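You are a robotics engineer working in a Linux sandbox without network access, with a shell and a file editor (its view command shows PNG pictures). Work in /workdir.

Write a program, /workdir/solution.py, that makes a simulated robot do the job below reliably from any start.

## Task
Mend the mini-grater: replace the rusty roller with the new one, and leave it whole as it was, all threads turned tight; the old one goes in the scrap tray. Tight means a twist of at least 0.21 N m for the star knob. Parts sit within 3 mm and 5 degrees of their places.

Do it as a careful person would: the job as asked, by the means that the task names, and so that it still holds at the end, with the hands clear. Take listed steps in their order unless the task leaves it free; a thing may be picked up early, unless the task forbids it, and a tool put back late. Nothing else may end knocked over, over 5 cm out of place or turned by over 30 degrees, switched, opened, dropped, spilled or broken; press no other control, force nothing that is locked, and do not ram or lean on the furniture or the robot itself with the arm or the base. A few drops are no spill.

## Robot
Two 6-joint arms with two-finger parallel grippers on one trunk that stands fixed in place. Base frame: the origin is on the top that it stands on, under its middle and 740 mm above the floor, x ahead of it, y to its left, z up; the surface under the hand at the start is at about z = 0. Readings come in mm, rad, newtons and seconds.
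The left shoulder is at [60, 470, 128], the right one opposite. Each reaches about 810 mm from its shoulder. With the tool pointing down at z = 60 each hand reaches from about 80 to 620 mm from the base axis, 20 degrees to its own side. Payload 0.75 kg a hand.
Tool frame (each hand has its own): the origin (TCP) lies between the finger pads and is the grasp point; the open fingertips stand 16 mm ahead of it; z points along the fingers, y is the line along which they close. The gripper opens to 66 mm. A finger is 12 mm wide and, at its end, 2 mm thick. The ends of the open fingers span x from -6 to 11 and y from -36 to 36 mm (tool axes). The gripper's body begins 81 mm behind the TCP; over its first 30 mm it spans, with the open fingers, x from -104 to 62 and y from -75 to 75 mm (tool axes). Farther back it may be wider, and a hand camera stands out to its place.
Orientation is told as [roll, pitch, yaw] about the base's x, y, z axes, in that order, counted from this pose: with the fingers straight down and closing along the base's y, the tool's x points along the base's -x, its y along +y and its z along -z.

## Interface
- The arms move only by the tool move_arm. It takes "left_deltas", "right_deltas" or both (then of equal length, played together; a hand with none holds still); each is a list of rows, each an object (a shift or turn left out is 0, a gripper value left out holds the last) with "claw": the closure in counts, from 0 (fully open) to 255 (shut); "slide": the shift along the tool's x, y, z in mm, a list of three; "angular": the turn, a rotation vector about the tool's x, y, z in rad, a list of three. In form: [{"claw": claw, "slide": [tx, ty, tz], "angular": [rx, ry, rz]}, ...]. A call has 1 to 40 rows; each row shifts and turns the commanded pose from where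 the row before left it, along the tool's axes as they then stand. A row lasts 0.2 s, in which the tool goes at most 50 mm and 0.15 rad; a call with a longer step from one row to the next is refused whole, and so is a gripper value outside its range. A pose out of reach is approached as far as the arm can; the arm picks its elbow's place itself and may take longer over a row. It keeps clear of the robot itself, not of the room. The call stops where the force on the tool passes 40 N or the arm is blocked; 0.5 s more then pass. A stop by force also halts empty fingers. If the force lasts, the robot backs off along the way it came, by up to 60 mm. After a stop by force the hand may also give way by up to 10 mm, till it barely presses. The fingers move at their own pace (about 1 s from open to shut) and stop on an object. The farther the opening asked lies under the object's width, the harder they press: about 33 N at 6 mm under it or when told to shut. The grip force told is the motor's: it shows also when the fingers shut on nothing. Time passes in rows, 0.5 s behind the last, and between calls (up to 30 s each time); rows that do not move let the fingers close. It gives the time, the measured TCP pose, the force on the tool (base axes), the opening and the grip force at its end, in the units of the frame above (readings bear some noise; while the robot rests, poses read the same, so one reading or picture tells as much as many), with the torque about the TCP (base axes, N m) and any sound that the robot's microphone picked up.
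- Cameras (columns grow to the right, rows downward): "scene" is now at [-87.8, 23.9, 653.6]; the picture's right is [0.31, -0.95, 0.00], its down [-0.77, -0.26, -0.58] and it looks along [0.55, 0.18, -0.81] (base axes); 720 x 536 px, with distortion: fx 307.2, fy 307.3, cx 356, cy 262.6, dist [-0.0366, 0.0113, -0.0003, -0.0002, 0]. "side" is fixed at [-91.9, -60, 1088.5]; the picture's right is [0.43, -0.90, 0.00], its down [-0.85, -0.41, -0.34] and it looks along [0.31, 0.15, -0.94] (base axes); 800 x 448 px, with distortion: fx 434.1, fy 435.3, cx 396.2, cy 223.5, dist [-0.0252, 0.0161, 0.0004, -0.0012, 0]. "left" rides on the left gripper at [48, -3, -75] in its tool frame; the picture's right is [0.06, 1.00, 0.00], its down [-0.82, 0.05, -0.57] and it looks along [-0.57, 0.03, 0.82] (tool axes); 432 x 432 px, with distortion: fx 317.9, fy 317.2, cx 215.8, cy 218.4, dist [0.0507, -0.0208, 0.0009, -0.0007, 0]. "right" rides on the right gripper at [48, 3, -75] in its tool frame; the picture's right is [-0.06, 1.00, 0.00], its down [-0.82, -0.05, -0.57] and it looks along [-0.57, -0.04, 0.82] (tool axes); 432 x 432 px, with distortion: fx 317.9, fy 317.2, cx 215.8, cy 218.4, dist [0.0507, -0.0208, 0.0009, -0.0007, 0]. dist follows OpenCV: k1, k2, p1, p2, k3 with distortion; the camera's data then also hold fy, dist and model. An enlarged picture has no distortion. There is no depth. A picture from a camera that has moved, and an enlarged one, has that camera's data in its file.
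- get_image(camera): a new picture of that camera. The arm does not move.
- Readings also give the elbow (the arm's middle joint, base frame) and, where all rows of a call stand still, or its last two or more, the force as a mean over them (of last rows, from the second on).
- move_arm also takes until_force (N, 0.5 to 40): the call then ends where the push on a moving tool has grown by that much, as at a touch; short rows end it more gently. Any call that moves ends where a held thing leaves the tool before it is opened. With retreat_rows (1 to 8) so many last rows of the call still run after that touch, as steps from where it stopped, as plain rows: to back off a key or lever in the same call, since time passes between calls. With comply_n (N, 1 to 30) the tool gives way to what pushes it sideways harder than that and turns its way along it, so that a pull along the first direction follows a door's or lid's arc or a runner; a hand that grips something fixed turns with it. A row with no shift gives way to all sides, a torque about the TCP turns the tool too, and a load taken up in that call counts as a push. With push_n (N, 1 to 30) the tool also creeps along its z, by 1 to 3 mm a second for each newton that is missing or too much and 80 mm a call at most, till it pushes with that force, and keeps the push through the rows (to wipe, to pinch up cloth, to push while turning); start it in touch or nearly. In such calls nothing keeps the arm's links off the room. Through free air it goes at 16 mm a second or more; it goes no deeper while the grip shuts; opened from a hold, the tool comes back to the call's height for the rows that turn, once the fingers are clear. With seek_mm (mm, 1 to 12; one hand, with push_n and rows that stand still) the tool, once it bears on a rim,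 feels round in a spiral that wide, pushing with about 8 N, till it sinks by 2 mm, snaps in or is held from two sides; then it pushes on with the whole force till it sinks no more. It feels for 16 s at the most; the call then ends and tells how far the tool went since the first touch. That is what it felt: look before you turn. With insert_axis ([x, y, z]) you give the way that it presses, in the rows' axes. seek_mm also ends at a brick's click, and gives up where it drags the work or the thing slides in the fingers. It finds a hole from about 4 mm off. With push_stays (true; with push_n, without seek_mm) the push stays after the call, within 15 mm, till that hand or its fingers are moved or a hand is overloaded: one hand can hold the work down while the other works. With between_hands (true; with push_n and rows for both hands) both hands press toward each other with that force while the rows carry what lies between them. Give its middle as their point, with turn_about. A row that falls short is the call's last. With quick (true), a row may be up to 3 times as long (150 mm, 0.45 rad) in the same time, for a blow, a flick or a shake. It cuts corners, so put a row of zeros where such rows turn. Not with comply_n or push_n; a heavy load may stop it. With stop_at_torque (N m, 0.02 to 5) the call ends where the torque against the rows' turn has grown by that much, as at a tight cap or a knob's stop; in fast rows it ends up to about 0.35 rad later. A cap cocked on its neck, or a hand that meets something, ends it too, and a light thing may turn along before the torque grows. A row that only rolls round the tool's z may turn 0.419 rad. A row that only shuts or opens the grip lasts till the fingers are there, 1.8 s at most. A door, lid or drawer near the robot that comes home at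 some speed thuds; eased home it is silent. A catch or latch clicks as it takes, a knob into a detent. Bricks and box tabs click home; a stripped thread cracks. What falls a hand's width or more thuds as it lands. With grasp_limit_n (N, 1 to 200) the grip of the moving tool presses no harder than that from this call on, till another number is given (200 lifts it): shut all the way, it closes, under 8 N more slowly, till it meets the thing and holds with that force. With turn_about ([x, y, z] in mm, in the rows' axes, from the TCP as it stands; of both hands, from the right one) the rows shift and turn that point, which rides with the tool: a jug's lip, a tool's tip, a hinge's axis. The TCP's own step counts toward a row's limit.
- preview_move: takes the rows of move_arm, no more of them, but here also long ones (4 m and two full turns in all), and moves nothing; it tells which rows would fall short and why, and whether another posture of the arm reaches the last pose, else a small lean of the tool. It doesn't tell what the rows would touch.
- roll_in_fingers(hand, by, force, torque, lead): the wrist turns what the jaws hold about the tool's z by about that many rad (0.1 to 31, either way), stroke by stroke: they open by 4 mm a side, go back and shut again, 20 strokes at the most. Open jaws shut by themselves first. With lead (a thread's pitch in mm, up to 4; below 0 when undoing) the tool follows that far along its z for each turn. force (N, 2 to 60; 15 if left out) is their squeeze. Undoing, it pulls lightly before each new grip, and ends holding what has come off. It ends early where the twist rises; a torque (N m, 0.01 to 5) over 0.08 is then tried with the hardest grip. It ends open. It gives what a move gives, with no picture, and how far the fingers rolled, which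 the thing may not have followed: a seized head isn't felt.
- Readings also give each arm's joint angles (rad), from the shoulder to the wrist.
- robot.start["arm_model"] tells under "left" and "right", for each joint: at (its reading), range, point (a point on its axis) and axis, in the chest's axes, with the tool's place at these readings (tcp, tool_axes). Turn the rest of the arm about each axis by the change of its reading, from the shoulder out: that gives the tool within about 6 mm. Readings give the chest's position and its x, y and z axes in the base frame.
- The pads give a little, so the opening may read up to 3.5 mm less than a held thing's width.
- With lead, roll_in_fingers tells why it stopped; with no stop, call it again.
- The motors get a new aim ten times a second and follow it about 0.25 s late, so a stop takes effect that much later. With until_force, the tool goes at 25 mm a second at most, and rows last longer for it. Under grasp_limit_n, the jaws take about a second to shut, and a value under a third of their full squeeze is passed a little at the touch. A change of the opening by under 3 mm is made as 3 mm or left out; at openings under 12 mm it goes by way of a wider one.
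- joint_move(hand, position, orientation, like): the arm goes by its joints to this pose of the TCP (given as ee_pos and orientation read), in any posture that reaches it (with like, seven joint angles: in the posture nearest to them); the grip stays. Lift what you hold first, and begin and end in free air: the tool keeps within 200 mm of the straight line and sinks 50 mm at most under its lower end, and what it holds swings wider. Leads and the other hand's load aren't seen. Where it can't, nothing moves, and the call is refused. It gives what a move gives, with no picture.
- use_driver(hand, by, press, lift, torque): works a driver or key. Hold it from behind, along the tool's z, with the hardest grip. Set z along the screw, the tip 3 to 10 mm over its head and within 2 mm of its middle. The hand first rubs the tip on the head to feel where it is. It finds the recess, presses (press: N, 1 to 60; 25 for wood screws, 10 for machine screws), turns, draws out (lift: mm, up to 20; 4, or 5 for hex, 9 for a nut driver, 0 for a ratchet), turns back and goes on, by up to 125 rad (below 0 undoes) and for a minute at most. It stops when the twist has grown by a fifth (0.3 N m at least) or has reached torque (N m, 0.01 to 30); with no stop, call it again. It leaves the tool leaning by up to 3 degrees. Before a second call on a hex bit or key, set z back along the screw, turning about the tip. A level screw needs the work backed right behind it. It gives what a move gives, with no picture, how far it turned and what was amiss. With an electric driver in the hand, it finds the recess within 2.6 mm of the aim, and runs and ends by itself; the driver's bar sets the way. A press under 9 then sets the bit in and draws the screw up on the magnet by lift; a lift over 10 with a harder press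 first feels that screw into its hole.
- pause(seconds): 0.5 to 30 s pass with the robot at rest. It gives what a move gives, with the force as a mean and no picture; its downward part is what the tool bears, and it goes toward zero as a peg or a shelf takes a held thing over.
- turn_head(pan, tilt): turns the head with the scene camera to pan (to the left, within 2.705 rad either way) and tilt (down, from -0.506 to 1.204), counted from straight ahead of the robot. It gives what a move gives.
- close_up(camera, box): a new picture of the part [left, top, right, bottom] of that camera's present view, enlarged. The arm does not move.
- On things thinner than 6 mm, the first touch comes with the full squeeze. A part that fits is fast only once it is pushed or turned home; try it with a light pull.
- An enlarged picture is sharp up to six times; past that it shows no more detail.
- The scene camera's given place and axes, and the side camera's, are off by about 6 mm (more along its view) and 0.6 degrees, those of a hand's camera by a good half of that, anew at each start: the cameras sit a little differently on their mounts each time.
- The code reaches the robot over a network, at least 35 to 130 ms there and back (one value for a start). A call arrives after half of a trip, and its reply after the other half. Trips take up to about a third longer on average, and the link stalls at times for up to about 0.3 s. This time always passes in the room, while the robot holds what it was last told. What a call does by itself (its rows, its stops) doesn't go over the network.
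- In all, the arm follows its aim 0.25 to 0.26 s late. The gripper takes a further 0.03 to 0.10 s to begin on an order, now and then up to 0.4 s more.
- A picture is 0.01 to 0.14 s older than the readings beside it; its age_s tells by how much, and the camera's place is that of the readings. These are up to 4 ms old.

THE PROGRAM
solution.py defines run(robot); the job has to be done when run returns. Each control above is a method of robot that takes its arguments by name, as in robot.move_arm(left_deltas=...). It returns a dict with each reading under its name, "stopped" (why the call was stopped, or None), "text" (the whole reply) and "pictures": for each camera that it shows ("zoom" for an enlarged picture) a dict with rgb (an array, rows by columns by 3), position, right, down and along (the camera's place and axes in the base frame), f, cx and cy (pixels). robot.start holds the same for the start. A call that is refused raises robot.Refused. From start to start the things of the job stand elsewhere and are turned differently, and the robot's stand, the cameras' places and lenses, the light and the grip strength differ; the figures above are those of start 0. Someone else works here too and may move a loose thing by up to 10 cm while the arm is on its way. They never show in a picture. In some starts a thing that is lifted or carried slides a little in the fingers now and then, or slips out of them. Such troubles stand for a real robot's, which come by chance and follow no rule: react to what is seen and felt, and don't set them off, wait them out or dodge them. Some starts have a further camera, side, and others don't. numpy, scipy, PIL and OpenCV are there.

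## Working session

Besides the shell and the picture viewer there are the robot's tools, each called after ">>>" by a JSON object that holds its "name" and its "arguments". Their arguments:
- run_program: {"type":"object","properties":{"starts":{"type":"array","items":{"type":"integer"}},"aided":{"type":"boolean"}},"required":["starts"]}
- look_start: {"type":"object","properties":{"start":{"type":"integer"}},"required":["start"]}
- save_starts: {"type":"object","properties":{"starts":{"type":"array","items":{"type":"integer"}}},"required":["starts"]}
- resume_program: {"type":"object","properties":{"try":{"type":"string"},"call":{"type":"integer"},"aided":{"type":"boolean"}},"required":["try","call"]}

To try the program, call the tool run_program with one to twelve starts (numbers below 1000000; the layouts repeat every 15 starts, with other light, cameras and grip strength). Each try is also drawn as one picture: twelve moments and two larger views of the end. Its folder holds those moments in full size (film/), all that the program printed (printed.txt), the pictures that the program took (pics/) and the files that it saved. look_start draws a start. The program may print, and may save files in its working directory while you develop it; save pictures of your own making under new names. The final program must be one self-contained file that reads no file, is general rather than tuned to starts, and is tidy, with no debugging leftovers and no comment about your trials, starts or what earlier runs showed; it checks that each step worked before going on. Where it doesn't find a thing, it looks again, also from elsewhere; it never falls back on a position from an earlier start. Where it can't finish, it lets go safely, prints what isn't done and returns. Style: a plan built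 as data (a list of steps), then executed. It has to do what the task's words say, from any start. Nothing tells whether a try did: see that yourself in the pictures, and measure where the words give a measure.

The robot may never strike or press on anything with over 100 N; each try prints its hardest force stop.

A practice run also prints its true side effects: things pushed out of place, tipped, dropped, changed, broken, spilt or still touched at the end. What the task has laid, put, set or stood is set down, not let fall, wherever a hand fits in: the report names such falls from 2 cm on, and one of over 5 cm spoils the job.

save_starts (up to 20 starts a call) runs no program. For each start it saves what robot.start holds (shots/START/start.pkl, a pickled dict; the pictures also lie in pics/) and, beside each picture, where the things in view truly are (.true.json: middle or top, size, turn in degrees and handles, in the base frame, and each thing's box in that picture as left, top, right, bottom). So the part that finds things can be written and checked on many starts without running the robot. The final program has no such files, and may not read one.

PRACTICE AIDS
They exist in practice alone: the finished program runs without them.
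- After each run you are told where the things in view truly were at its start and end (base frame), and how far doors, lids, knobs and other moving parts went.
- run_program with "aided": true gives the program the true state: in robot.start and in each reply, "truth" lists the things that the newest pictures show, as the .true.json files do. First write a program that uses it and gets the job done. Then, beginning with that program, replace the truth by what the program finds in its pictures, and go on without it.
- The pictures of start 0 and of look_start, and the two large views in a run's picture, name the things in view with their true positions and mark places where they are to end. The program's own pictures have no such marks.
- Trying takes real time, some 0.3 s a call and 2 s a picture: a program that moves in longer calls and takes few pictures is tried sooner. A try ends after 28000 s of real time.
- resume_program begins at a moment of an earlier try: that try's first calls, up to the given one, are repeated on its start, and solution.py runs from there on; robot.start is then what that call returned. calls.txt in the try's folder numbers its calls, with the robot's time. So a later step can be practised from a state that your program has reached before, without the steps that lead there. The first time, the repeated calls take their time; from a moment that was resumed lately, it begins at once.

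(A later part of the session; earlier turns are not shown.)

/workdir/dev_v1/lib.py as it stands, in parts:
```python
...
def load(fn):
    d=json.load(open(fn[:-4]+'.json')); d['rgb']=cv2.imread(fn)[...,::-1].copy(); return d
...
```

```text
truly, at the end (base frame, mm): new roller middle [265.0, 20.0, 74.0], turned -90.0 degrees; red bearing clamp middle [264.0, 21.0, 85.0], turned -90.0 degrees; steel hopper middle [264.0, 20.0, 128.0], turned -90.0 degrees; star knob middle [265.0, 108.0, 104.0], turned 125.0 degrees; star knob middle [265.0, -68.0, 104.0], turned 138.0 degrees; rusty roller middle [246.0, 287.0, 37.0], turned -90.0 degrees; scrap tray top [245.0, 290.0, 16.0], turned -90.0 degrees; scrap tray middle [245.0, 290.0, 25.0], turned -90.0 degrees; roller rest middle [266.0, -229.0, 29.0], turned -90.0 degrees; green grater frame middle [307.0, 20.0, 60.0], turned -90.0 degrees; grater leaflet middle [635.0, 260.0, 133.0], turned -90.0 degrees; beige work board middle [335.0, 20.0, 6.0], turned -90.0 degrees
                                                                                                                                                                                                                                                                                                                                                                                                                                                                                                                                                                                                                                                                                                                                                                                                                                                                                                                                                                                                                                                                                                                                                                                                                                                                                                                                                                                                         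                                                                                                                                                                                                                                                                                                                                                                                                                                                                                                                                                                                                                                                                                                                                                                                                                                                                                                                                                                                                                                                                                                                                                                                       end

start 106: the program ran to its end; ended at 1411 s after 717 calls; force stops 0; side effects: none; picture: runs/038_start106/film.png
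truly, at the start (base frame, mm): new roller middle [180.0, -172.0, 33.0], turned 163.0 degrees; red bearing clamp middle [265.0, 120.0, 86.0], turned -90.0 degrees; steel hopper middle [265.0, 120.0, 128.0], turned -90.0 degrees; star knob middle [265.0, 208.0, 104.0], turned -90.0 degrees; star knob middle [265.0, 32.0, 104.0], turned -90.0 degrees; rusty roller middle [266.0, 120.0, 74.0], turned -90.0 degrees; scrap tray top [245.0, 390.0, 16.0], turned -90.0 degrees; scrap tray middle [245.0, 390.0, 25.0], turned -90.0 degrees; green grater frame middle [307.0, 120.0, 60.0], turned -90.0 degrees; beige work board middle [335.0, 120.0, 6.0], turned -90.0 degrees; grater leaflet middle [629.0, 409.0, 133.0], turned -88.0 degrees
truly, at the end (base frame, mm): new roller middle [264.0, 122.0, 74.0], turned -90.0 degrees; red bearing clamp middle [264.0, 121.0, 85.0], turned -90.0 degrees; steel hopper middle [265.0, 120.0, 128.0], turned -91.0 degrees; star knob middle [265.0, 208.0, 104.0], turned 85.0 degrees; star knob middle [265.0, 32.0, 104.0], turned 171.0 degrees; rusty roller middle [249.0, 388.0, 37.0], turned -90.0 degrees; scrap tray top [245.0, 390.0, 16.0], turned -90.0 degrees; scrap tray middle [245.0, 390.0, 25.0], turned -90.0 degrees; green grater frame middle [307.0, 120.0, 60.0], turned -90.0 degrees; roller rest middle [265.0, -130.0, 29.0], turned -90.0 degrees; beige work board middle [335.0, 120.0, 6.0], turned -90.0 degrees; grater leaflet middle [629.0, 409.0, 133.0], turned -88.0 degrees
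                                                                                                                                                                                                                                                                                                                                                                                                                                                                                                                                                                                                                                                                                                                                                                                                                                                                                                                                                                                                                                                                                                                                                                                                                                                                                                                                                                                                                                                                                                                                                                                                                                                                                                                                                                                                                                                                                                                                                                                                                                                                                                                                                                                                                                                                                                                                                                                                                                                                                                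                                                                                                end

start 107: the program ran to its end; ended at 1454 s after 746 calls; force stops 0; side effects: none; picture: runs/038_start107/film.png
truly, at the start (base frame, mm): new roller middle [205.0, -70.0, 33.0], turned 126.0 degrees; red bearing clamp middle [265.0, 120.0, 86.0], turned -90.0 degrees; steel hopper middle [265.0, 120.0, 128.0], turned -90.0 degrees; star knob middle [265.0, 208.0, 104.0], turned -90.0 degrees; star knob middle [265.0, 32.0, 104.0], turned -90.0 degrees; rusty roller middle [266.0, 120.0, 74.0], turned -90.0 degrees; scrap tray top [245.0, 390.0, 16.0], turned -90.0 degrees; scrap tray middle [245.0, 390.0, 25.0], turned -90.0 degrees; grater leaflet middle [621.0, 351.0, 133.0], turned -90.0 degrees; green grater frame middle [307.0, 120.0, 60.0], turned -90.0 degrees; beige work board middle [335.0, 120.0, 6.0], turned -90.0 degrees
truly, at the end (base frame, mm): new roller middle [266.0, 118.0, 74.0], turned -90.0 degrees; red bearing clamp middle [267.0, 118.0, 85.0], turned -90.0 degrees; steel hopper middle [266.0, 118.0, 128.0], turned -91.0 degrees; star knob middle [267.0, 207.0, 104.0], turned 113.0 degrees; star knob middle [267.0, 31.0, 104.0], turned 81.0 degrees; rusty roller middle [251.0, 386.0, 37.0], turned -90.0 degrees; scrap tray top [247.0, 389.0, 16.0], turned -90.0 degrees; scrap tray middle [247.0, 389.0, 25.0], turned -90.0 degrees; green grater frame middle [309.0, 118.0, 60.0], turned -90.0 degrees; roller rest middle [266.0, -131.0, 29.0], turned -90.0 degrees; beige work board middle [336.0, 119.0, 6.0], turned -90.0 degrees; grater leaflet middle [621.0, 351.0, 133.0], turned -90.0 degrees
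                                                                                                                                                                                                                                                                                                                                                                                                                                                                                                                                                                                                                                                                                                                                                                                                                                                                                                                                                                                                                                                                                                                                                                                                                                                                                                                                                                                                                                                                                                                                                                                                                                                                                                                                                                                                                                                                                                                                                                                                                                                                                                                                                                                                                                                                                                                                                                                                                                                                                                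                                                                                                end

start 108: the program ran to its end; ended at 811 s after 442 calls; force stops 0; side effects: none; picture: runs/038_start108/film.png
truly, at the start (base frame, mm): new roller middle [220.0, -265.0, 33.0], turned 86.0 degrees; red bearing clamp middle [265.0, -30.0, 86.0], turned -90.0 degrees; steel hopper middle [265.0, -30.0, 128.0], turned -90.0 degrees; star knob middle [265.0, 58.0, 104.0], turned -90.0 degrees; star knob middle [265.0, -118.0, 104.0], turned -90.0 degrees; rusty roller middle [266.0, -30.0, 74.0], turned -90.0 degrees; scrap tray top [245.0, 240.0, 16.0], turned -90.0 degrees; green grater frame middle [307.0, -30.0, 60.0], turned -90.0 degrees; scrap tray middle [245.0, 240.0, 25.0], turned -90.0 degrees; beige work board middle [335.0, -30.0, 6.0], turned -90.0 degrees; roller rest middle [265.0, -280.0, 29.0], turned -90.0 degrees; grater leaflet middle [635.0, 210.0, 133.0], turned -90.0 degrees
truly, at the end (base frame, mm): new roller middle [265.0, -29.0, 74.0], turned -90.0 degrees; red bearing clamp middle [466.0, -167.0, 17.0], turned -89.0 degrees; steel hopper middle [353.0, -277.0, 50.0], turned -90.0 degrees; star knob middle [366.0, 137.0, 23.0], turned 135.0 degrees; star knob middle [192.0, -185.0, 23.0], turned 147.0 degrees; rusty roller middle [249.0, 235.0, 37.0], turned -90.0 degrees; scrap tray top [245.0, 239.0, 16.0], turned -90.0 degrees; roller rest middle [265.0, -280.0, 29.0], turned -90.0 degrees; scrap tray middle [245.0, 239.0, 25.0], turned -90.0 degrees; green grater frame middle [307.0, -30.0, 60.0], turned -90.0 degrees; grater leaflet middle [635.0, 210.0, 133.0], turned -90.0 degrees; beige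 work board middle [335.0, -30.0, 6.0], turned -90.0 degrees
                                                                                                                                                                                                                                                                                                                                                                                                                                                                                                                                                                                                                                                                                                                                                                                                                                                                                                                                                                                                                                                                                                                                                                                                                                                                                                                                                                                                                                                                                                                                                                                                                                                                                                                                                                                                                                                                                                                                                                                                                                                                                                                                                                                                                                                                                                                                                                                                                                   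                                                                                                                                                             end

start 109: the program ran to its end; ended at 1446 s after 741 calls; force stops 0; side effects: none; picture: runs/038_start109/film.png
truly, at the start (base frame, mm): new roller middle [222.0, -342.0, 36.0], turned 38.0 degrees; red bearing clamp middle [265.0, -80.0, 86.0], turned -90.0 degrees; steel hopper middle [265.0, -80.0, 128.0], turned -90.0 degrees; star knob middle [265.0, 8.0, 104.0], turned -90.0 degrees; star knob middle [265.0, -168.0, 104.0], turned -90.0 degrees; rusty roller middle [266.0, -80.0, 74.0], turned -90.0 degrees; scrap tray top [245.0, 190.0, 16.0], turned -90.0 degrees; green grater frame middle [307.0, -80.0, 60.0], turned -90.0 degrees; roller rest middle [265.0, -330.0, 29.0], turned -90.0 degrees; beige work board middle [335.0, -80.0, 6.0], turned -90.0 degrees; scrap tray middle [245.0, 190.0, 25.0], turned -90.0 degrees
truly, at the end (base frame, mm): new roller middle [264.0, -82.0, 74.0], turned -90.0 degrees; red bearing clamp middle [264.0, -81.0, 85.0], turned -90.0 degrees; steel hopper middle [264.0, -81.0, 128.0], turned -90.0 degrees; star knob middle [264.0, 7.0, 104.0], turned 106.0 degrees; star knob middle [264.0, -169.0, 104.0], turned 42.0 degrees; rusty roller middle [247.0, 188.0, 37.0], turned -90.0 degrees; scrap tray top [245.0, 189.0, 16.0], turned -90.0 degrees; roller rest middle [267.0, -329.0, 29.0], turned -91.0 degrees; scrap tray middle [245.0, 189.0, 25.0], turned -90.0 degrees; green grater frame middle [307.0, -81.0, 60.0], turned -90.0 degrees; beige work board middle [335.0, -81.0, 6.0], turned -90.0 degrees; grater leaflet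 middle [632.0, 172.0, 133.0], turned -90.0 degrees
                                                                                                                                                                                                                                                                                                                                                                                                                                                                                                                                                                                                                                                                                                                                                                                                                                                                                                                                                                                                                                                                                                                                                                                                                                                                                                                                                                                                                                                                                                                                                                                                                                                                                                                                                                                                                                                                                                                                                                                                                                                                                                                                                                                                                                                                                                                                                                                                                                            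                                                                                                                                                    end

start 110: the program ran to its end; ended at 1467 s after 714 calls; force stops 0; side effects: none; picture: runs/038_start110/film.png
truly, at the start (base frame, mm): new roller middle [215.0, -326.0, 36.0], turned 31.0 degrees; red bearing clamp middle [265.0, -80.0, 86.0], turned -90.0 degrees; steel hopper middle [265.0, -80.0, 128.0], turned -90.0 degrees; star knob middle [265.0, 8.0, 104.0], turned -90.0 degrees; star knob middle [265.0, -168.0, 104.0], turned -90.0 degrees; rusty roller middle [266.0, -80.0, 74.0], turned -90.0 degrees; scrap tray top [245.0, 190.0, 16.0], turned -90.0 degrees; green grater frame middle [307.0, -80.0, 60.0], turned -90.0 degrees; roller rest middle [265.0, -330.0, 29.0], turned -90.0 degrees; beige work board middle [335.0, -80.0, 6.0], turned -90.0 degrees; scrap tray middle [245.0, 190.0, 25.0], turned -90.0 degrees
truly, at the end (base frame, mm): new roller middle [263.0, -81.0, 74.0], turned -90.0 degrees; red bearing clamp middle [263.0, -80.0, 85.0], turned -90.0 degrees; steel hopper middle [263.0, -80.0, 128.0], turned -90.0 degrees; star knob middle [264.0, 7.0, 104.0], turned 127.0 degrees; star knob middle [264.0, -169.0, 104.0], turned 112.0 degrees; rusty roller middle [248.0, 188.0, 37.0], turned -90.0 degrees; scrap tray top [244.0, 189.0, 16.0], turned -90.0 degrees; roller rest middle [267.0, -329.0, 29.0], turned -91.0 degrees; scrap tray middle [244.0, 189.0, 25.0], turned -90.0 degrees; green grater frame middle [306.0, -81.0, 60.0], turned -90.0 degrees; beige work board middle [334.0, -80.0, 6.0], turned -90.0 degrees; grater leaflet middle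 [631.0, 115.0, 133.0], turned -89.0 degrees
                                                                                                                                                                                                                                                                                                                                                                                                                                                                                                                                                                                                                                                                                                                                                                                                                                                                                                                                                                                                                                                                                                                                                                                                                                                                                                                                                                                                                                                                                                                                                                                                                                                                                                                                                                                                                                                                                                                                                                                                                                                                                                                                                                                                                                                                                                                                                                                                                                                   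                                                                                                                                             end

start 111: the program ran to its end; ended at 1450 s after 729 calls; force stops 0; side effects: none; picture: runs/038_start111/film.png
truly, at the start (base frame, mm): new roller middle [172.0, -231.0, 33.0], turned 26.0 degrees; red bearing clamp middle [265.0, -30.0, 86.0], turned -90.0 degrees; steel hopper middle [265.0, -30.0, 128.0], turned -90.0 degrees; star knob middle [265.0, 58.0, 104.0], turned -90.0 degrees; star knob middle [265.0, -118.0, 104.0], turned -90.0 degrees; rusty roller middle [266.0, -30.0, 74.0], turned -90.0 degrees; scrap tray top [245.0, 240.0, 16.0], turned -90.0 degrees; green grater frame middle [307.0, -30.0, 60.0], turned -90.0 degrees; roller rest middle [265.0, -280.0, 29.0], turned -90.0 degrees; beige work board middle [335.0, -30.0, 6.0], turned -90.0 degrees; scrap tray middle [245.0, 240.0, 25.0], turned -90.0 degrees; grater leaflet middle [635.0, 210.0, 133.0], turned -90.0 degrees
truly, at the end (base frame, mm): new roller middle [263.0, -29.0, 74.0], turned -90.0 degrees; red bearing clamp middle [264.0, -29.0, 85.0], turned -90.0 degrees; steel hopper middle [263.0, -29.0, 128.0], turned -90.0 degrees; star knob middle [264.0, 58.0, 104.0], turned 34.0 degrees; star knob middle [264.0, -118.0, 104.0], turned 137.0 degrees; rusty roller middle [248.0, 237.0, 37.0], turned -90.0 degrees; scrap tray top [244.0, 240.0, 16.0], turned -90.0 degrees; roller rest middle [264.0, -280.0, 29.0], turned -90.0 degrees; scrap tray middle [244.0, 240.0, 25.0], turned -90.0 degrees; green grater frame middle [306.0, -30.0, 60.0], turned -90.0 degrees; grater leaflet middle [635.0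, 210.0, 133.0], turned -90.0 degrees; beige work board middle [334.0, -30.0, 6.0], turned -90.0 degrees
                                                                                                                                                                                                                                                                                                                                                                                                                                                                                                                                                                                                                                                                                                                                                                                                                                                                                                                                                                                                                                                                                                                                                                                                                                                                                                                                                                                                                                                                                                                                                                                                                                                                                                                                                                                                                                                                                                                                                                                                                                                                                                                                                                                                                                                                                                                                                                                       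                                                                                                                                                                                                         end
```

```bash
cd /workdir; for s in 100 101 102 103 104 105 106 107 108 109 110 111; do echo "--- $s"; grep -E "Trouble|GAVE|not in|not lined" runs/038_start$s/printed.txt | cut -c1-150; done
```

```text
--- 100
--- 101
--- 102
--- 103
Trouble: no hand gets at the new roller.
Trouble: no hand gets at the clamp.
Trouble: no hand gets at the clamp.
Trouble: no hand gets at the clamp.
Trouble: no hand gets at the clamp.
Trouble: no hand gets at the clamp.
Trouble: no hand gets at the clamp.
GAVE UP put on the clamp
--- 104
   not in [-0.09  3.24 10.79  1.01 -0.58  0.05]
   not in [ 0.47  1.51 15.83  0.37 -0.2  -0.08]
--- 105
--- 106
--- 107
Trouble: the left knob does not sit in its place.
--- 108
Trouble: no hand gets at the clamp.
Trouble: no hand gets at the clamp.
Trouble: no hand gets at the clamp.
Trouble: no hand gets at the clamp.
Trouble: no hand gets at the clamp.
Trouble: no hand gets at the clamp.
GAVE UP put on the clamp
--- 109
Trouble: the left knob is not where it was.
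--- 110
--- 111
   not in [ 0.11  2.74 10.97  0.9  -0.5   0.04]
```

```bash
cd /workdir; grep -n -B6 -A22 "Trouble: no hand gets at the new" runs/038_start103/printed.txt | cut -c1-190; grep -n -B4 -A12 -m1 "Trouble: no hand gets at the clamp" runs/038_start108/printed.txt | cut -c1-190; grep -n "sight clamp" runs/038_start1*/printed.txt | head -40
```

```text
93-   sight tray 0.97 42 0.3 0.0 [-0.65 -2.05  0.23 -0.55 -0.48  0.26]
94-   travel left [249.03 286.97  92.46] [248.96 284.54  72.64]
95-   grip rusty roller 41.2 [0.81, 0.81] 163 [ 0.09 -0.04  0.62  0.    0.22 -0.34]
96-   lower 0.2,0.4,3.9|5 0.4,0.3,0.4|5 0.4,0.1,-1.2|21
97-   sight rusty roller 0.89 184 0.82 0.37 [ 1.18  0.15  0.62  0.01 -0.02  0.03]
98-== call 366 t 701.0 v 47 lay the rusty roller in the scrap tray
99:Trouble: no hand gets at the new roller.
100-TROUBLE put in the new roller
101-== call 366 t 701.0 v 47 trouble
102-   travel left [250.56 286.21 123.73] [300. 330. 280.]
103-   grater 0.93 [ 0.3  -0.24 -0.13 -0.01  0.01  0.02]
104-   still tray 0.97 140 [ 2.85  2.86 -1.12  0.49  1.04 -0.05]
105-   still roller rest 0.84 305 [ 0.9  -0.65 -1.21 -0.17  0.67 -0.2 ]
106-   still left knob 0.91 129 [ 1.34  2.33 -2.22 -0.86  1.78 -0.54]
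107-   still right knob 0.96 135 [ 1.12 -0.36 -1.71  0.34  2.03  0.03]
108-   still hopper 0.99 449 [ 1.18 -0.43 -1.23  0.3  -0.4   0.01]
109-   still clamp 0.96 462 [ 1.57 -0.7  -0.53  0.37 -0.03  0.42]
110-   still rusty roller 0.9 243 [-0.21  0.13  0.74 -1.59  0.01 -1.05]
111-   find new roller [0.99 0.99 0.88 0.87 0.3 ] [  0.97   0.82 237.     1.35] [  0.97   0.82 237.     1.31]
112-   grip choice new roller right 2.9 65 5 1 [ 0. -3.  9.]
113-   travel right [ 298.6  -329.93  280.  ] [ 275.16 -327.73   81.94] [ 275.16 -327.73   77.89]
114-   sight new roller 0.8 196 0.87 0.37 [ 0.31 -0.27  2.92 -1.74  0.02  0.22]
115-   sight new roller 0.79 197 0.88 0.34 [ 0.16 -0.06  0.08  0.03 -0.12  0.07]
116-   lined up in 1 [ 0.19 -0.32 -0.37 -0.23  0.36]
117-   draw -0.4,0.8,5.0|-14 -0.1,0.6,10.6|-13 0.1,0.8,16.6|-13
118-   grip new roller 41.0 [0.67, 0.68] 187 [-0.33 -0.38  0.96  0.08  1.17  0.13]
119-   travel right [ 275.37 -326.25   61.76] [ 275.37 -326.25   65.05] [ 275.2  -312.59   85.07] [ 272.45 -100.74  152.61] [271.39 -18.73 152.01] [270.95  15.43 126.39] [270.95  15.43 123.1
120-   bearings right [270.94  16.35 125.44] 0.96 114 [-0.2   0.07  1.88  0.24  0.53 -0.12]
121-   grip new roller 41.0 [0.72, 0.72] 185 [ 0.48  0.4  -0.65 -0.09 -0.05 -0.16]
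111-   lower -0.3,0.9,2.3|3 -0.1,1.4,-0.6|7 -0.1,1.4,-0.8|15
112-   bearings right [269.89 -30.62 120.97] 0.84 259 [ 0.28 -0.13  1.16 -0.05  0.45 -0.03]
113-   sight new roller 0.76 203 0.89 0.56 [-0.06  1.3   1.68  0.86  0.   -0.11]
114-== call 384 t 740.4 v 55 put in the new roller
115:Trouble: no hand gets at the clamp.
116-TROUBLE put on the clamp
117-== call 384 t 740.4 v 55 trouble
118-   travel right [270.12 -30.5  168.94] [ 300. -330.  280.]
119-   grater 0.84 [ 0.07 -0.25 -0.01  0.04  0.07  0.05]
120-   still tray 0.99 140 [ 3.61  4.89 -1.09  0.48  0.97 -0.09]
121-   still roller rest 0.88 306 [ 0.78 -0.83 -1.32 -0.04  0.27 -0.22]
122-   still left knob 0.86 138 [ 2.35  0.25 -2.09 -0.5   1.6  -0.07]
123-   still right knob 0.93 129 [ 3.34 -4.21 -2.83  0.45  1.58 -0.14]
124-   still hopper 0.99 448 [ 1.47  0.52 -0.27 -0.28 -0.29  0.01]
125-   still rusty roller 0.85 245 [ 0.62 -1.39 -0.24 -1.13  0.   -0.73]
126-   find clamp [1.33 1.32 1.32 0.9  0.41] [  1.32   0.96 473.     0.45] [  1.32   0.96 473.     0.34]
127-Trouble: no hand gets at the clamp.
runs/038_start100/printed.txt:75:   sight clamp 0.94 338 0.79 0.39 [ 0.28 -0.29  0.66 -0.06  0.31  0.16]
runs/038_start100/printed.txt:116:   sight clamp 0.96 334 0.78 0.38 [ 0.25 -0.27 -0.28 -0.02  0.35 -0.02]
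runs/038_start100/printed.txt:117:   sight clamp 0.95 339 0.79 0.4 [-0.45  0.12  0.15 -0.17 -0.14  0.03]
runs/038_start100/printed.txt:133:   sight clamp 0.96 306 0.71 0.45 [ 0.36 -0.19 -0.5   0.4   1.08 -0.21]
runs/038_start101/printed.txt:82:   sight clamp 0.94 339 0.79 0.41 [-0.25  0.09 -0.75  0.04  0.42 -0.1 ]
runs/038_start101/printed.txt:124:   sight clamp 0.96 338 0.79 0.4 [ 0.36 -0.61 -0.1   0.17  0.39 -0.03]
runs/038_start101/printed.txt:125:   sight clamp 0.99 341 0.8 0.38 [-0.02 -0.13  0.03  0.2   0.33 -0.  ]
runs/038_start101/printed.txt:141:   sight clamp 0.92 320 0.75 0.42 [-0.22 -0.26 -1.04  0.29  0.81  0.27]
runs/038_start102/printed.txt:74:   sight clamp 0.91 341 0.8 0.38 [-0.2   0.59 -0.21 -0.    0.26  0.12]
runs/038_start102/printed.txt:116:   sight clamp 0.92 341 0.8 0.38 [-0.33 -0.68 -0.14 -0.07  0.24  0.02]
runs/038_start102/printed.txt:117:   sight clamp 0.97 342 0.8 0.4 [-0.06 -0.05  0.32 -0.08  0.38 -0.02]
runs/038_start102/printed.txt:133:   sight clamp 0.89 315 0.73 0.37 [-0.33  0.66 -0.91 -0.3   1.82  0.2 ]
runs/038_start103/printed.txt:80:   sight clamp 0.92 340 0.79 0.31 [-0.06  0.34  0.07 -0.02  0.35 -0.08]
runs/038_start104/printed.txt:73:   sight clamp 0.96 341 0.8 0.47 [-0.09  0.19 -3.25  0.05  0.32 -0.01]
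runs/038_start104/printed.txt:127:   sight clamp 0.99 339 0.79 0.46 [ 0.08  0.4   0.27  0.19  0.35 -0.03]
runs/038_start104/printed.txt:128:   sight clamp 0.98 340 0.79 0.46 [-0.08  0.03  0.09  0.18  0.33 -0.01]
runs/038_start104/printed.txt:144:   sight clamp 0.9 312 0.73 0.43 [-0.37  0.69 -0.63 -0.12  1.51  0.24]
runs/038_start105/printed.txt:75:   sight clamp 0.98 338 0.79 0.33 [ 0.8  -0.29  0.97 -0.03  0.53 -0.06]
runs/038_start105/printed.txt:116:   sight clamp 0.99 341 0.8 0.31 [ 0.18 -0.83 -0.26 -0.04  0.24  0.03]
runs/038_start105/printed.txt:117:   sight clamp 0.97 339 0.79 0.29 [-0.23  0.23  0.14 -0.03  0.04  0.05]
runs/038_start105/printed.txt:133:   sight clamp 0.98 304 0.71 0.47 [-1.2   0.01 -1.64  0.26  0.57  0.23]
runs/038_start106/printed.txt:78:   sight clamp 0.96 343 0.8 0.37 [-0.39  0.13  0.63  0.07  0.13  0.16]
runs/038_start106/printed.txt:123:   sight clamp 0.97 344 0.8 0.38 [ 0.42  0.4  -0.71  0.25  0.69 -0.09]
runs/038_start106/printed.txt:124:   sight clamp 0.97 344 0.8 0.39 [-0.45 -0.47  0.02  0.25  0.   -0.04]
runs/038_start106/printed.txt:140:   sight clamp 0.96 308 0.72 0.42 [-0.16 -1.7  -0.83  0.24  0.96 -0.06]
runs/038_start107/printed.txt:72:   sight clamp 0.97 343 0.8 0.43 [-0.07 -0.47  1.52  0.43  0.47  0.07]
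runs/038_start107/printed.txt:112:   sight clamp 0.98 342 0.8 0.44 [-1.14  0.57 -0.03  0.37  0.61  0.03]
runs/038_start107/printed.txt:113:   sight clamp 0.98 345 0.81 0.43 [ 0.1  -0.14  0.1   0.28  0.43  0.01]
runs/038_start107/printed.txt:129:   sight clamp 0.93 308 0.72 0.47 [ 0.49 -1.39 -1.04 -0.13  1.52 -0.24]
runs/038_start108/printed.txt:75:   sight clamp 0.91 343 0.8 0.46 [-0.58 -0.72 -3.52  0.08  0.24 -0.01]
runs/038_start109/printed.txt:79:   sight clamp 0.98 341 0.8 0.42 [-0.13  0.68 -0.55  0.29  0.36  0.12]
runs/038_start109/printed.txt:120:   sight clamp 0.99 341 0.8 0.42 [-0.33  0.43  0.11  0.28  0.4   0.02]
runs/038_start109/printed.txt:121:   sight clamp 0.99 341 0.8 0.42 [ 0.04 -0.09  0.04  0.28  0.34 -0.08]
runs/038_start109/printed.txt:137:   sight clamp 0.95 310 0.72 0.4 [-0.24  1.13 -1.06 -0.13  0.89  0.21]
runs/038_start110/printed.txt:80:   sight clamp 0.91 342 0.8 0.4 [-0.8   0.17 -0.14  0.19  0.48 -0.08]
runs/038_start110/printed.txt:123:   sight clamp 0.91 343 0.8 0.38 [ 0.03  1.27 -0.    0.13  0.57 -0.01]
runs/038_start110/printed.txt:124:   sight clamp 0.94 343 0.8 0.39 [ 0.18 -0.1  -0.01  0.06  0.64 -0.04]
runs/038_start110/printed.txt:140:   sight clamp 0.87 310 0.72 0.41 [-0.23  1.67 -0.73 -0.34  1.76  0.03]
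runs/038_start111/printed.txt:76:   sight clamp 0.92 339 0.79 0.43 [-0.49  0.02  0.66  0.13  0.23  0.02]
runs/038_start111/printed.txt:130:   sight clamp 0.93 338 0.79 0.44 [ 0.07 -0.16  0.33  0.26  0.3  -0.06]
```

```bash
cd /workdir; grep -n -B22 -A40 "Trouble" runs/038_start107/printed.txt | cut -c1-190; echo; grep -n -B8 -A26 "Trouble" runs/038_start109/printed.txt | cut -c1-190
```

```text
165-   grip left knob 30.9 [0.75, 0.79] 118 [-0.59  0.05 -0.76 -0.1  -0.2  -0.12]
166-   lined up in 1 [ 0.08  0.21  0.09  0.03 -0.18]
167-   sink [ 0.21 -1.07  1.61 -0.17 -0.5   0.18] 7.4
168-   sink [ 0.27  0.21 -3.5   0.76 -0.25  0.29] 10.3
169-   grip left knob 30.9 [0.82, 0.82] 117 [-0.03 -0.02 -0.19  0.99  0.93  0.29]
170-   lower 0.3,0.1,0.7|7
171-   bearings left [275.27 206.75 155.48] 0.9 402 [-0.88 -0.16 -0.35 -0.01  0.04  0.03]
172-   sight left knob 0.88 127 1.0 0.61 [ 0.19 -0.1  -0.14  1.43 -0.67  0.35]
173-== call 485 t 882.4 v 88 put on the left knob
174-   travel left [274.36 206.55 155.15] [274.36 206.55 169.52] [276.45 207.37 143.  ]
175-   bearings left [275.67 206.88 142.46] 0.91 568 [ 0.27  0.44  0.3  -0.14 -0.12 -0.05]
176-   lined up in 3 [0.03 0.46 0.   0.06 0.32]
177-   stroke 15 -30 0.1 -0.005
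178-       -30 0.04 -0.0
179-       -32 0.11 0.5
180-       -35 0.04 0.5
181-       -37 0.01 0.4
182-       -40 0.06 0.3
183-       -42 0.05 0.2
184-       -45 0.31 1.4
185-   bearings left [278.12 210.07 147.87] 0.92 376 [-1.72  1.18 -0.37 -0.35 -0.13  0.19]
186-   sight left knob 0.83 127 1.0 0.56 [-0.54  0.67  3.71  1.27 -1.18 33.14]
187:Trouble: the left knob does not sit in its place.
188-TROUBLE turn the left knob tight
189-== call 536 t 996.2 v 91 trouble
190-   travel left [275.84 211.36 191.64] [300. 330. 280.]
191-   grater 0.85 [ 1.12 -1.18 -0.12  0.24  0.04  0.15]
192-   still tray 0.98 140 [ 3.76  3.12 -2.39  0.37  0.7   0.09]
193-   still roller rest 0.87 309 [ 1.7  -1.24 -1.62 -0.21 -0.23 -0.03]
194-   still right knob 0.92 146 [ 1.84 -1.73 -1.65 -1.41  1.21  0.05]
195-   still rusty roller 0.9 241 [-0.28 -2.19  0.63 -1.43  0.08 -0.86]
196-   travel left [299.97 329.   280.45] [277.34 206.19 143.  ]
197-   bearings left [277.79 207.26 141.43] 0.94 553 [ 1.87 -1.39 -0.2  -0.03 -0.18  0.05]
198-   lined up in 3 [ 0.31  0.27 -0.01 -0.34 -0.07]
199-   stroke 18 -29 0.14 0.03
200-       -29 -0.15 -0.1
201-       -32 0.08 0.6
202-       -34 0.1 0.7
203-       -37 0.11 0.6
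204-       -39 0.14 0.8
205-       -42 0.15 0.8
206-       -44 0.2 1.1
207-   stop: stopped in row 3 (left hand): the torque grew by the amount asked; the commanded pose is now the measured one
208-   stroke 19 28 -0.23 0.03
209-       28 -0.21 0.5
210-       25 0.28 2.1
211-       23 0.3 2.3
212-       20 0.34 2.5
213-   bearings left [277.02 206.95 150.03] 0.88 554 [ 0.16  0.06  0.12  0.06  0.1  -0.01]
214-   sight left knob 0.82 127 1.0 0.75 [ 0.13  0.94 -0.29  1.98 -0.2  23.  ]
215-== call 606 t 1155.1 v 100 turn the left knob tight
216-   grip choice right knob left 3.4 131 0 0 [ 0.  0. 21.]
217-   travel left [277.18 207.   150.18] [277.18 207.   153.79] [316.71 242.98 144.02] [457.9  371.5   68.39]
218-   sight right knob 0.85 127 1.0 0.82 [-0.59 -1.36 -0.19  0.42  0.84  0.46]
219-   sight right knob 0.86 126 1.0 0.86 [-0.22 -0.11  0.04  0.46  0.87  0.43]
220-   lined up in 0 [-0.34  0.19  0.16 -0.03  0.15]
221-   draw 1.6,-1.2,7.9|-8 0.9,-0.2,12.5|-9
222-   grip right knob 30.9 [0.81, 0.81] 117 [ 1.15 -0.1  -0.87  0.05  1.3   0.44]
223-   travel left [457.79 369.45  42.85] [337.74 142.89 194.81] [292.73  57.94 198.23] [285.22  43.78 192.89] [277.72  29.62 159.77] [277.72  29.62 151.23]
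224-   bearings left [276.67  28.65 151.48] 0.8 326 [ 1.33  0.51  0.37 -0.47 -0.11 -0.1 ]
225-   grip right knob 30.9 [0.81, 0.81] 118 [-0.52  0.09  1.16 -0.01 -0.24 -0.13]
226-   lined up in 0 [-0.32  0.7   0.17  0.08 -0.18]
227-   bearings left [277.72  29.33 137.64] 0.85 262 [-0.07 -0.23 -0.31  0.08  0.01 -0.07]

157-   bearings right [270.75 -79.85 196.44] 0.77 369 [ 0.3  -0.57  0.2   0.23  0.22 -0.02]
158-   sight hopper 0.91 258 0.62 0.5 [ 0.69  0.16 -0.45  0.19 -0.52  0.16]
159-== call 467 t 813.6 v 77 put on the hopper
160-   grip choice left knob left 3.38 83 0 0 [ 0.  0. 21.]
161-   travel right [270.77 -80.1  196.57] [ 300. -330.  280.]
162-   travel left [299.13 330.76 275.99] [370.47  87.53  68.47]
163-   sight left knob 0.05 115 0.91 0.02 [-6.59 -8.14  2.13 -0.61 -1.74 -3.06]
164-   find left knob [0.72 0.64 0.62 0.58 0.58] [ 0.64  0.28 20.   41.34] [ 0.62  0.    0.   90.  ] [0.59 0.   0.   0.  ] [0.56 0.   0.   0.  ] [  0.56   0.     0.   180.  ] [  0.64   0.63 
165:Trouble: the left knob is not where it was.
166-TROUBLE put on the left knob
167-== call 471 t 822.8 v 82 trouble
168-   travel left [371.45  89.2  115.1 ] [300. 330. 280.]
169-   grater 0.9 [ 0.25 -0.07 -0.06  0.11 -0.1   0.14]
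170-   still tray 0.99 140 [ 0.84 -0.04 -0.66  0.62  1.08  0.09]
171-   still roller rest 0.87 305 [ 3.92  0.83 -1.8  -0.12 -0.05 -0.66]
172-   still right knob 0.9 130 [-0.   -0.94 -2.82  1.24  1.8   0.42]
173-   still rusty roller 0.83 240 [-1.23 -0.59  0.13 -0.09  0.01 -0.47]
174-   find left knob [1.13 1.12 1.   0.99 0.97] [  1.12   0.87 139.     2.25] [  1.12   0.87 139.     2.27] [  0.87   0.66 162.    36.93] [  0.87   0.66 162.    36.94] [  0.87   0.66 161.  
175-   grip choice left knob left 3.38 119 0 0 [ 0.  0. 21.]
176-   travel left [300.11 330.55 280.47] [361.75 148.9   69.46]
177-   sight left knob 0.85 124 1.0 0.69 [ 1.76 -0.89 -0.64  0.77  0.93 -0.44]
178-   sight left knob 0.88 119 1.0 0.75 [ 0.61 -0.11 -0.12  0.34 -0.56 -0.08]
179-   lined up in 1 [ 0.64  0.57 -0.1  -0.41  0.36]
180-   draw -0.9,0.3,7.5|-10 0.4,0.3,13.8|-9
181-   grip left knob 31.8 [0.79, 0.79] 119 [ 1.43  0.15 -1.86  0.39  1.73 -0.03]
182-   travel left [363.68 148.24  45.22] [327.43  92.7   98.57] [271.04   6.29 160.17] [271.04   6.29 150.89]
183-   bearings left [271.66   4.72 154.74] 0.95 545 [ 1.81  0.48 -0.71 -0.24  0.43 -0.09]
184-   grip left knob 31.8 [0.79, 0.79] 119 [-0.29  0.27 -0.61 -0.51 -0.22  0.1 ]
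185-   lined up in 0 [-0.14 -0.81 -0.15 -0.09  0.05]
186-   bearings left [271.01   7.17 133.52] 0.93 467 [ 0.28 -0.14 -0.24 -0.1   0.22 -0.1 ]
187-   grip left knob 31.8 [0.76, 0.76] 119 [-0.83 -0.49  0.99  0.11 -0.7  -0.41]
188-   lined up in 3 [-0.19 -0.16 -0.04 -0.14  0.09]
189-   sink [ 1.43 -0.51 -3.27  0.06 -0.02  0.01] 2.2
190-   grip left knob 31.8 [0.75, 0.76] 120 [ 1.07 -0.06 -0.11  0.66  1.52 -0.  ]
191-   lower 1.0,0.3,0.7|4
```

```bash
cd /workdir; for s in 100 101 102 104 105 106 107 109 110 111; do echo "--- $s"; awk '/stroke/{printf "\n%s ||", $0} /^       /{printf " (%s %s %s)",$1,$2,$3} /== call.*tight/{printf "  DONE"} /sight .* knob/{l=$0} /== call.*tight/{printf " %s", substr(l,index(l,"["))}' runs/038_start$s/printed.txt | cut -c1-330; echo; done
```

```text
--- 100

   stroke 35 -1 -0.22 0.08 || (-1 -0.13 0.2) (-3 0.24 1.8) (-6 0.2 2.0) (-8 0.28 2.1) (-11 0.27 2.2) (-13 0.34 2.5) (-16 0.36 2.4) (-18 0.39 2.4)  DONE [-0.87 -1.46 -0.57  0.95 -0.31  3.36]
   stroke 36 18 -0.27 0.06 || (18 -0.17 0.5) (16 0.2 2.3) (13 0.23 2.1) (11 0.32 2.4) (8 0.32 2.4) (6 0.37 2.9)  DONE [ 0.82 -1.09 -0.63  0.54  0.06 25.8 ] (end  )

--- 101

   stroke 35 11 -0.26 0.08499999999999999 || (11 -0.09 0.2) (9 0.2 1.4) (6 0.22 1.7) (4 0.19 1.5) (1 0.2 1.4) (-1 0.26 1.6) (-4 0.26 1.7) (-6 0.25 1.8) (-9 0.31 1.8) (-11 0.37 1.9) (-14 0.45 2.1)  DONE [ -0.12  -1.5   -0.7    1.08  -0.77 -25.72]
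   stroke 35 -23 -0.12 0.07 || (-23 -0.21 0.5) (-26 0.1 1.6) (-28 0.16 1.5) (-31 0.13 1.6) (-33 0.21 1.8) (-36 0.23 1.5) (-38 0.34 2.3) (-41 0.31 2.1) (-43 0.42 2.8)  DONE [ -0.76  -0.97  -0.15  -1.84   0.68 -24.72] (end  )

--- 102

   stroke 36 15 -0.29 0.05 || (15 -0.09 0.3) (12 0.2 1.6) (10 0.28 2.1) (7 0.26 2.1) (5 0.31 2.2) (2 0.29 2.1) (0 0.31 1.9) (-3 0.18 1.6) (-5 0.26 1.8) (-8 0.39 2.3)  DONE [ 0.56  0.13 -1.04  0.86 -0.39  9.21]
   stroke 2 -29 0.2 0.07 || (-29 -0.04 -0.0) (-32 0.13 0.7) (-34 0.05 0.2) (-37 0.11 0.2) (-39 0.1 0.4) (-42 0.11 0.5) (-44 0.34 1.6)
   stroke 35 5 -0.17 0.065 || (5 -0.08 0.1) (2 0.11 1.0) (0 0.15 1.2) (-3 0.2 1.7) (-5 0.28 1.6) (-8 0.34 1.7) (-10 0.36 2.1) (-13 0.41 1.8)  DONE [  0.49   0.     1.13  -3.34   0.16 -26.19] (end  )

--- 104

   stroke 35 8 -0.17 0.055 || (8 -0.07 0.1) (5 0.14 1.1) (3 0.17 1.2) (0 0.21 1.4) (-2 0.22 1.2) (-5 0.23 1.7) (-7 0.33 1.8) (-10 0.35 1.6) (-12 0.38 2.0)  DONE [ 0.6  -0.48  0.53  2.19 -0.44  4.6 ]
   stroke 35 -12 -0.2 0.08 || (-12 -0.19 0.4) (-15 0.15 1.6) (-17 0.24 1.8) (-20 0.23 1.8) (-22 0.28 2.1) (-25 0.29 1.9) (-27 0.36 2.2) (-30 0.38 2.3) (-32 0.46 2.3)  DONE [ 0.4  -1.5   0.61 -2.44  1.48 15.07] (end  )

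--- 105

   stroke 35 9 -0.19 0.08 || (9 -0.15 0.3) (7 0.13 1.2) (4 0.16 1.7) (2 0.18 1.5) (-1 0.19 1.8) (-3 0.25 1.8) (-6 0.29 1.9) (-8 0.3 2.2) (-11 0.37 2.4) (-13 0.42 2.5)  DONE [  0.49  -0.76  -1.03   0.75  -0.3  -24.87]
   stroke 35 21 -0.21 0.06 || (21 -0.19 0.5) (18 0.19 1.7) (16 0.18 1.5) (13 0.24 1.8) (11 0.24 1.5) (8 0.3 1.8) (6 0.28 1.7) (3 0.34 2.0) (1 0.39 2.0)  DONE [  0.24  -0.56   0.66  -2.71  -0.19 -11.99] (end  )

--- 106

   stroke 35 11 -0.12 0.09 || (11 -0.08 0.2) (8 0.17 1.8) (6 0.22 1.5) (3 0.4 2.2)  DONE [ 0.06 -0.51 -0.62  1.46 -0.47 -4.76]
   stroke 35 17 -0.19 0.07 || (17 -0.16 0.3) (14 0.14 1.6) (12 0.23 2.0) (9 0.26 2.1) (7 0.26 2.2) (4 0.32 2.4) (2 0.41 2.2)  DONE [ 0.88 -1.15 -1.16  0.24  0.76 21.31] (end  )

--- 107

   stroke 15 -30 0.1 -0.005 || (-30 0.04 -0.0) (-32 0.11 0.5) (-35 0.04 0.5) (-37 0.01 0.4) (-40 0.06 0.3) (-42 0.05 0.2) (-45 0.31 1.4)
   stroke 18 -29 0.14 0.03 || (-29 -0.15 -0.1) (-32 0.08 0.6) (-34 0.1 0.7) (-37 0.11 0.6) (-39 0.14 0.8) (-42 0.15 0.8) (-44 0.2 1.1)
   stroke 19 28 -0.23 0.03 || (28 -0.21 0.5) (25 0.28 2.1) (23 0.3 2.3) (20 0.34 2.5)  DONE [ 0.13  0.94 -0.29  1.98 -0.2  23.  ]
   stroke 35 12 -0.28 0.025 || (12 -0.15 0.5) (10 0.2 1.8) (7 0.29 2.4) (5 0.27 2.4) (2 0.39 2.8)  DONE [ 0.39 -0.33 -0.96 -0.14  0.51 -8.88] (end  )

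--- 109

   stroke 35 -5 -0.18 0.06 || (-5 -0.11 0.6) (-7 0.1 1.8) (-10 0.21 1.8) (-12 0.21 2.0) (-15 0.26 1.9) (-17 0.33 2.1) (-20 0.31 2.1) (-22 0.14 1.4) (-25 0.18 1.5) (-27 0.23 2.1) (-30 0.32 2.3) (-32 0.38 2.4)  DONE [ 0.45 -0.4  -0.51  0.68 -0.36 15.48]
   stroke 35 -15 -0.13 0.065 || (-15 -0.13 0.3) (-18 0.17 1.4) (-20 0.18 1.4) (-23 0.19 1.6) (-25 0.19 1.8) (-28 0.25 1.8) (-30 0.29 2.1) (-33 0.32 2.1) (-35 0.38 2.1)  DONE [ 0.03 -0.62  1.41 -2.47  1.72 12.03] (end  )

--- 110

   stroke 35 11 -0.22 0.07 || (11 -0.07 0.2) (8 0.16 1.5) (6 0.2 1.5) (3 0.2 1.4) (1 0.26 1.3) (-2 0.28 1.7) (-4 0.37 1.9) (-7 0.35 2.1) (-9 0.41 2.2)  DONE [  0.53  -1.01  -0.25   1.35   0.22 -23.05]
   stroke 35 15 -0.22 0.05 || (15 -0.18 0.3) (12 0.2 1.8) (10 0.24 2.3) (7 0.27 2.2) (5 0.36 2.4)  DONE [ 0.67 -0.44 -0.28 -2.04  0.2  22.54] (end  )

--- 111

   stroke 36 11 -0.17 0.06 || (11 -0.13 0.3) (8 0.25 1.6) (6 0.17 1.6) (3 0.14 1.1) (1 0.23 1.4) (-2 0.3 1.8) (-4 0.33 1.9) (-7 0.32 2.0) (-9 0.33 2.2) (-12 0.36 2.1) (-14 0.49 2.4)  DONE [ 0.11 -1.49 -0.58  1.06  0.05  3.94]
   stroke 35 12 -0.22 0.07 || (12 -0.26 0.8) (9 0.14 1.9) (7 0.22 2.1) (4 0.33 2.4) (2 0.37 2.8) (-1 0.4 2.6)  DONE [  0.01  -0.51  -0.61  -1.43   1.29 -12.07] (end  )
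```

```bash
cd /workdir; python3 - <<'E'
import pickle,glob
f=sorted(glob.glob('runs/038_start107/v*.pkl'))[-1]
t=pickle.load(open(f,'rb'))['truth']
print(type(t)); 
for x in (t['things'] if isinstance(t,dict) else t): print(x)
if isinstance(t,dict): print({k:v for k,v in t.items() if k!='things'})
E
ls runs/038_start107 | grep -v '^v'; tail -5 runs/038_start107/calls.txt | cut -c1-200
```

```text
<class 'list'>
{'name': 'new roller', 'centre': [266.0, 118.0, 74.0], 'size': [106.0, 41.0, 41.0], 'yaw': -90.0, 'tilt': 11, 'foot_top_z': [49.0, 98.0]}
{'name': 'red bearing clamp', 'centre': [267.0, 118.0, 85.0], 'size': [204.0, 56.0, 10.0], 'yaw': -90.0, 'tilt': 0, 'foot_top_z': [80.0, 90.0]}
{'name': 'steel hopper', 'centre': [266.0, 118.0, 128.0], 'size': [204.0, 52.0, 75.0], 'yaw': -91.0, 'tilt': 0, 'foot_top_z': [90.0, 165.0]}
{'name': 'star knob', 'centre': [267.0, 207.0, 104.0], 'size': [33.0, 33.0, 21.0], 'yaw': 113.0, 'tilt': 0, 'foot_top_z': [93.0, 114.0]}
{'name': 'star knob', 'centre': [267.0, 31.0, 104.0], 'size': [33.0, 33.0, 21.0], 'yaw': 81.0, 'tilt': 0, 'foot_top_z': [93.0, 114.0]}
{'name': 'rusty roller', 'centre': [251.0, 386.0, 37.0], 'size': [106.0, 41.0, 41.0], 'yaw': -90.0, 'tilt': 18, 'foot_top_z': [11.0, 63.0]}
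{'name': 'scrap tray', 'top': [247.0, 389.0, 16.0], 'size': [144.0, 84.0], 'yaw': -90.0}
{'name': 'scrap tray', 'centre': [247.0, 389.0, 25.0], 'size': [150.0, 90.0, 25.0], 'yaw': -90.0, 'tilt': 0, 'foot_top_z': [12.0, 37.0]}
{'name': 'green grater frame', 'centre': [309.0, 118.0, 60.0], 'size': [230.0, 185.0, 96.0], 'yaw': -90.0, 'tilt': 0, 'foot_top_z': [12.0, 108.0]}
{'name': 'roller rest', 'centre': [266.0, -131.0, 29.0], 'size': [120.0, 56.0, 34.0], 'yaw': -90.0, 'tilt': 0, 'foot_top_z': [12.0, 46.0]}
{'name': 'beige work board', 'centre': [336.0, 119.0, 6.0], 'size': [860.0, 340.0, 12.0], 'yaw': -90.0, 'tilt': 0, 'foot_top_z': [0.0, 12.0]}
{'name': 'grater leaflet', 'centre': [621.0, 351.0, 133.0], 'size': [420.0, 193.0, 265.0], 'yaw': -90.0, 'tilt': 0, 'foot_top_z': [0.0, 265.0]}
calls.txt
film
film.png
pics
printed.txt
solution.py
trace.txt
742 1450.6 s close_up
743 1451.2 s close_up
744 1451.9 s close_up
745 1453.4 s move_arm
746 1454.3 s move_arm
```

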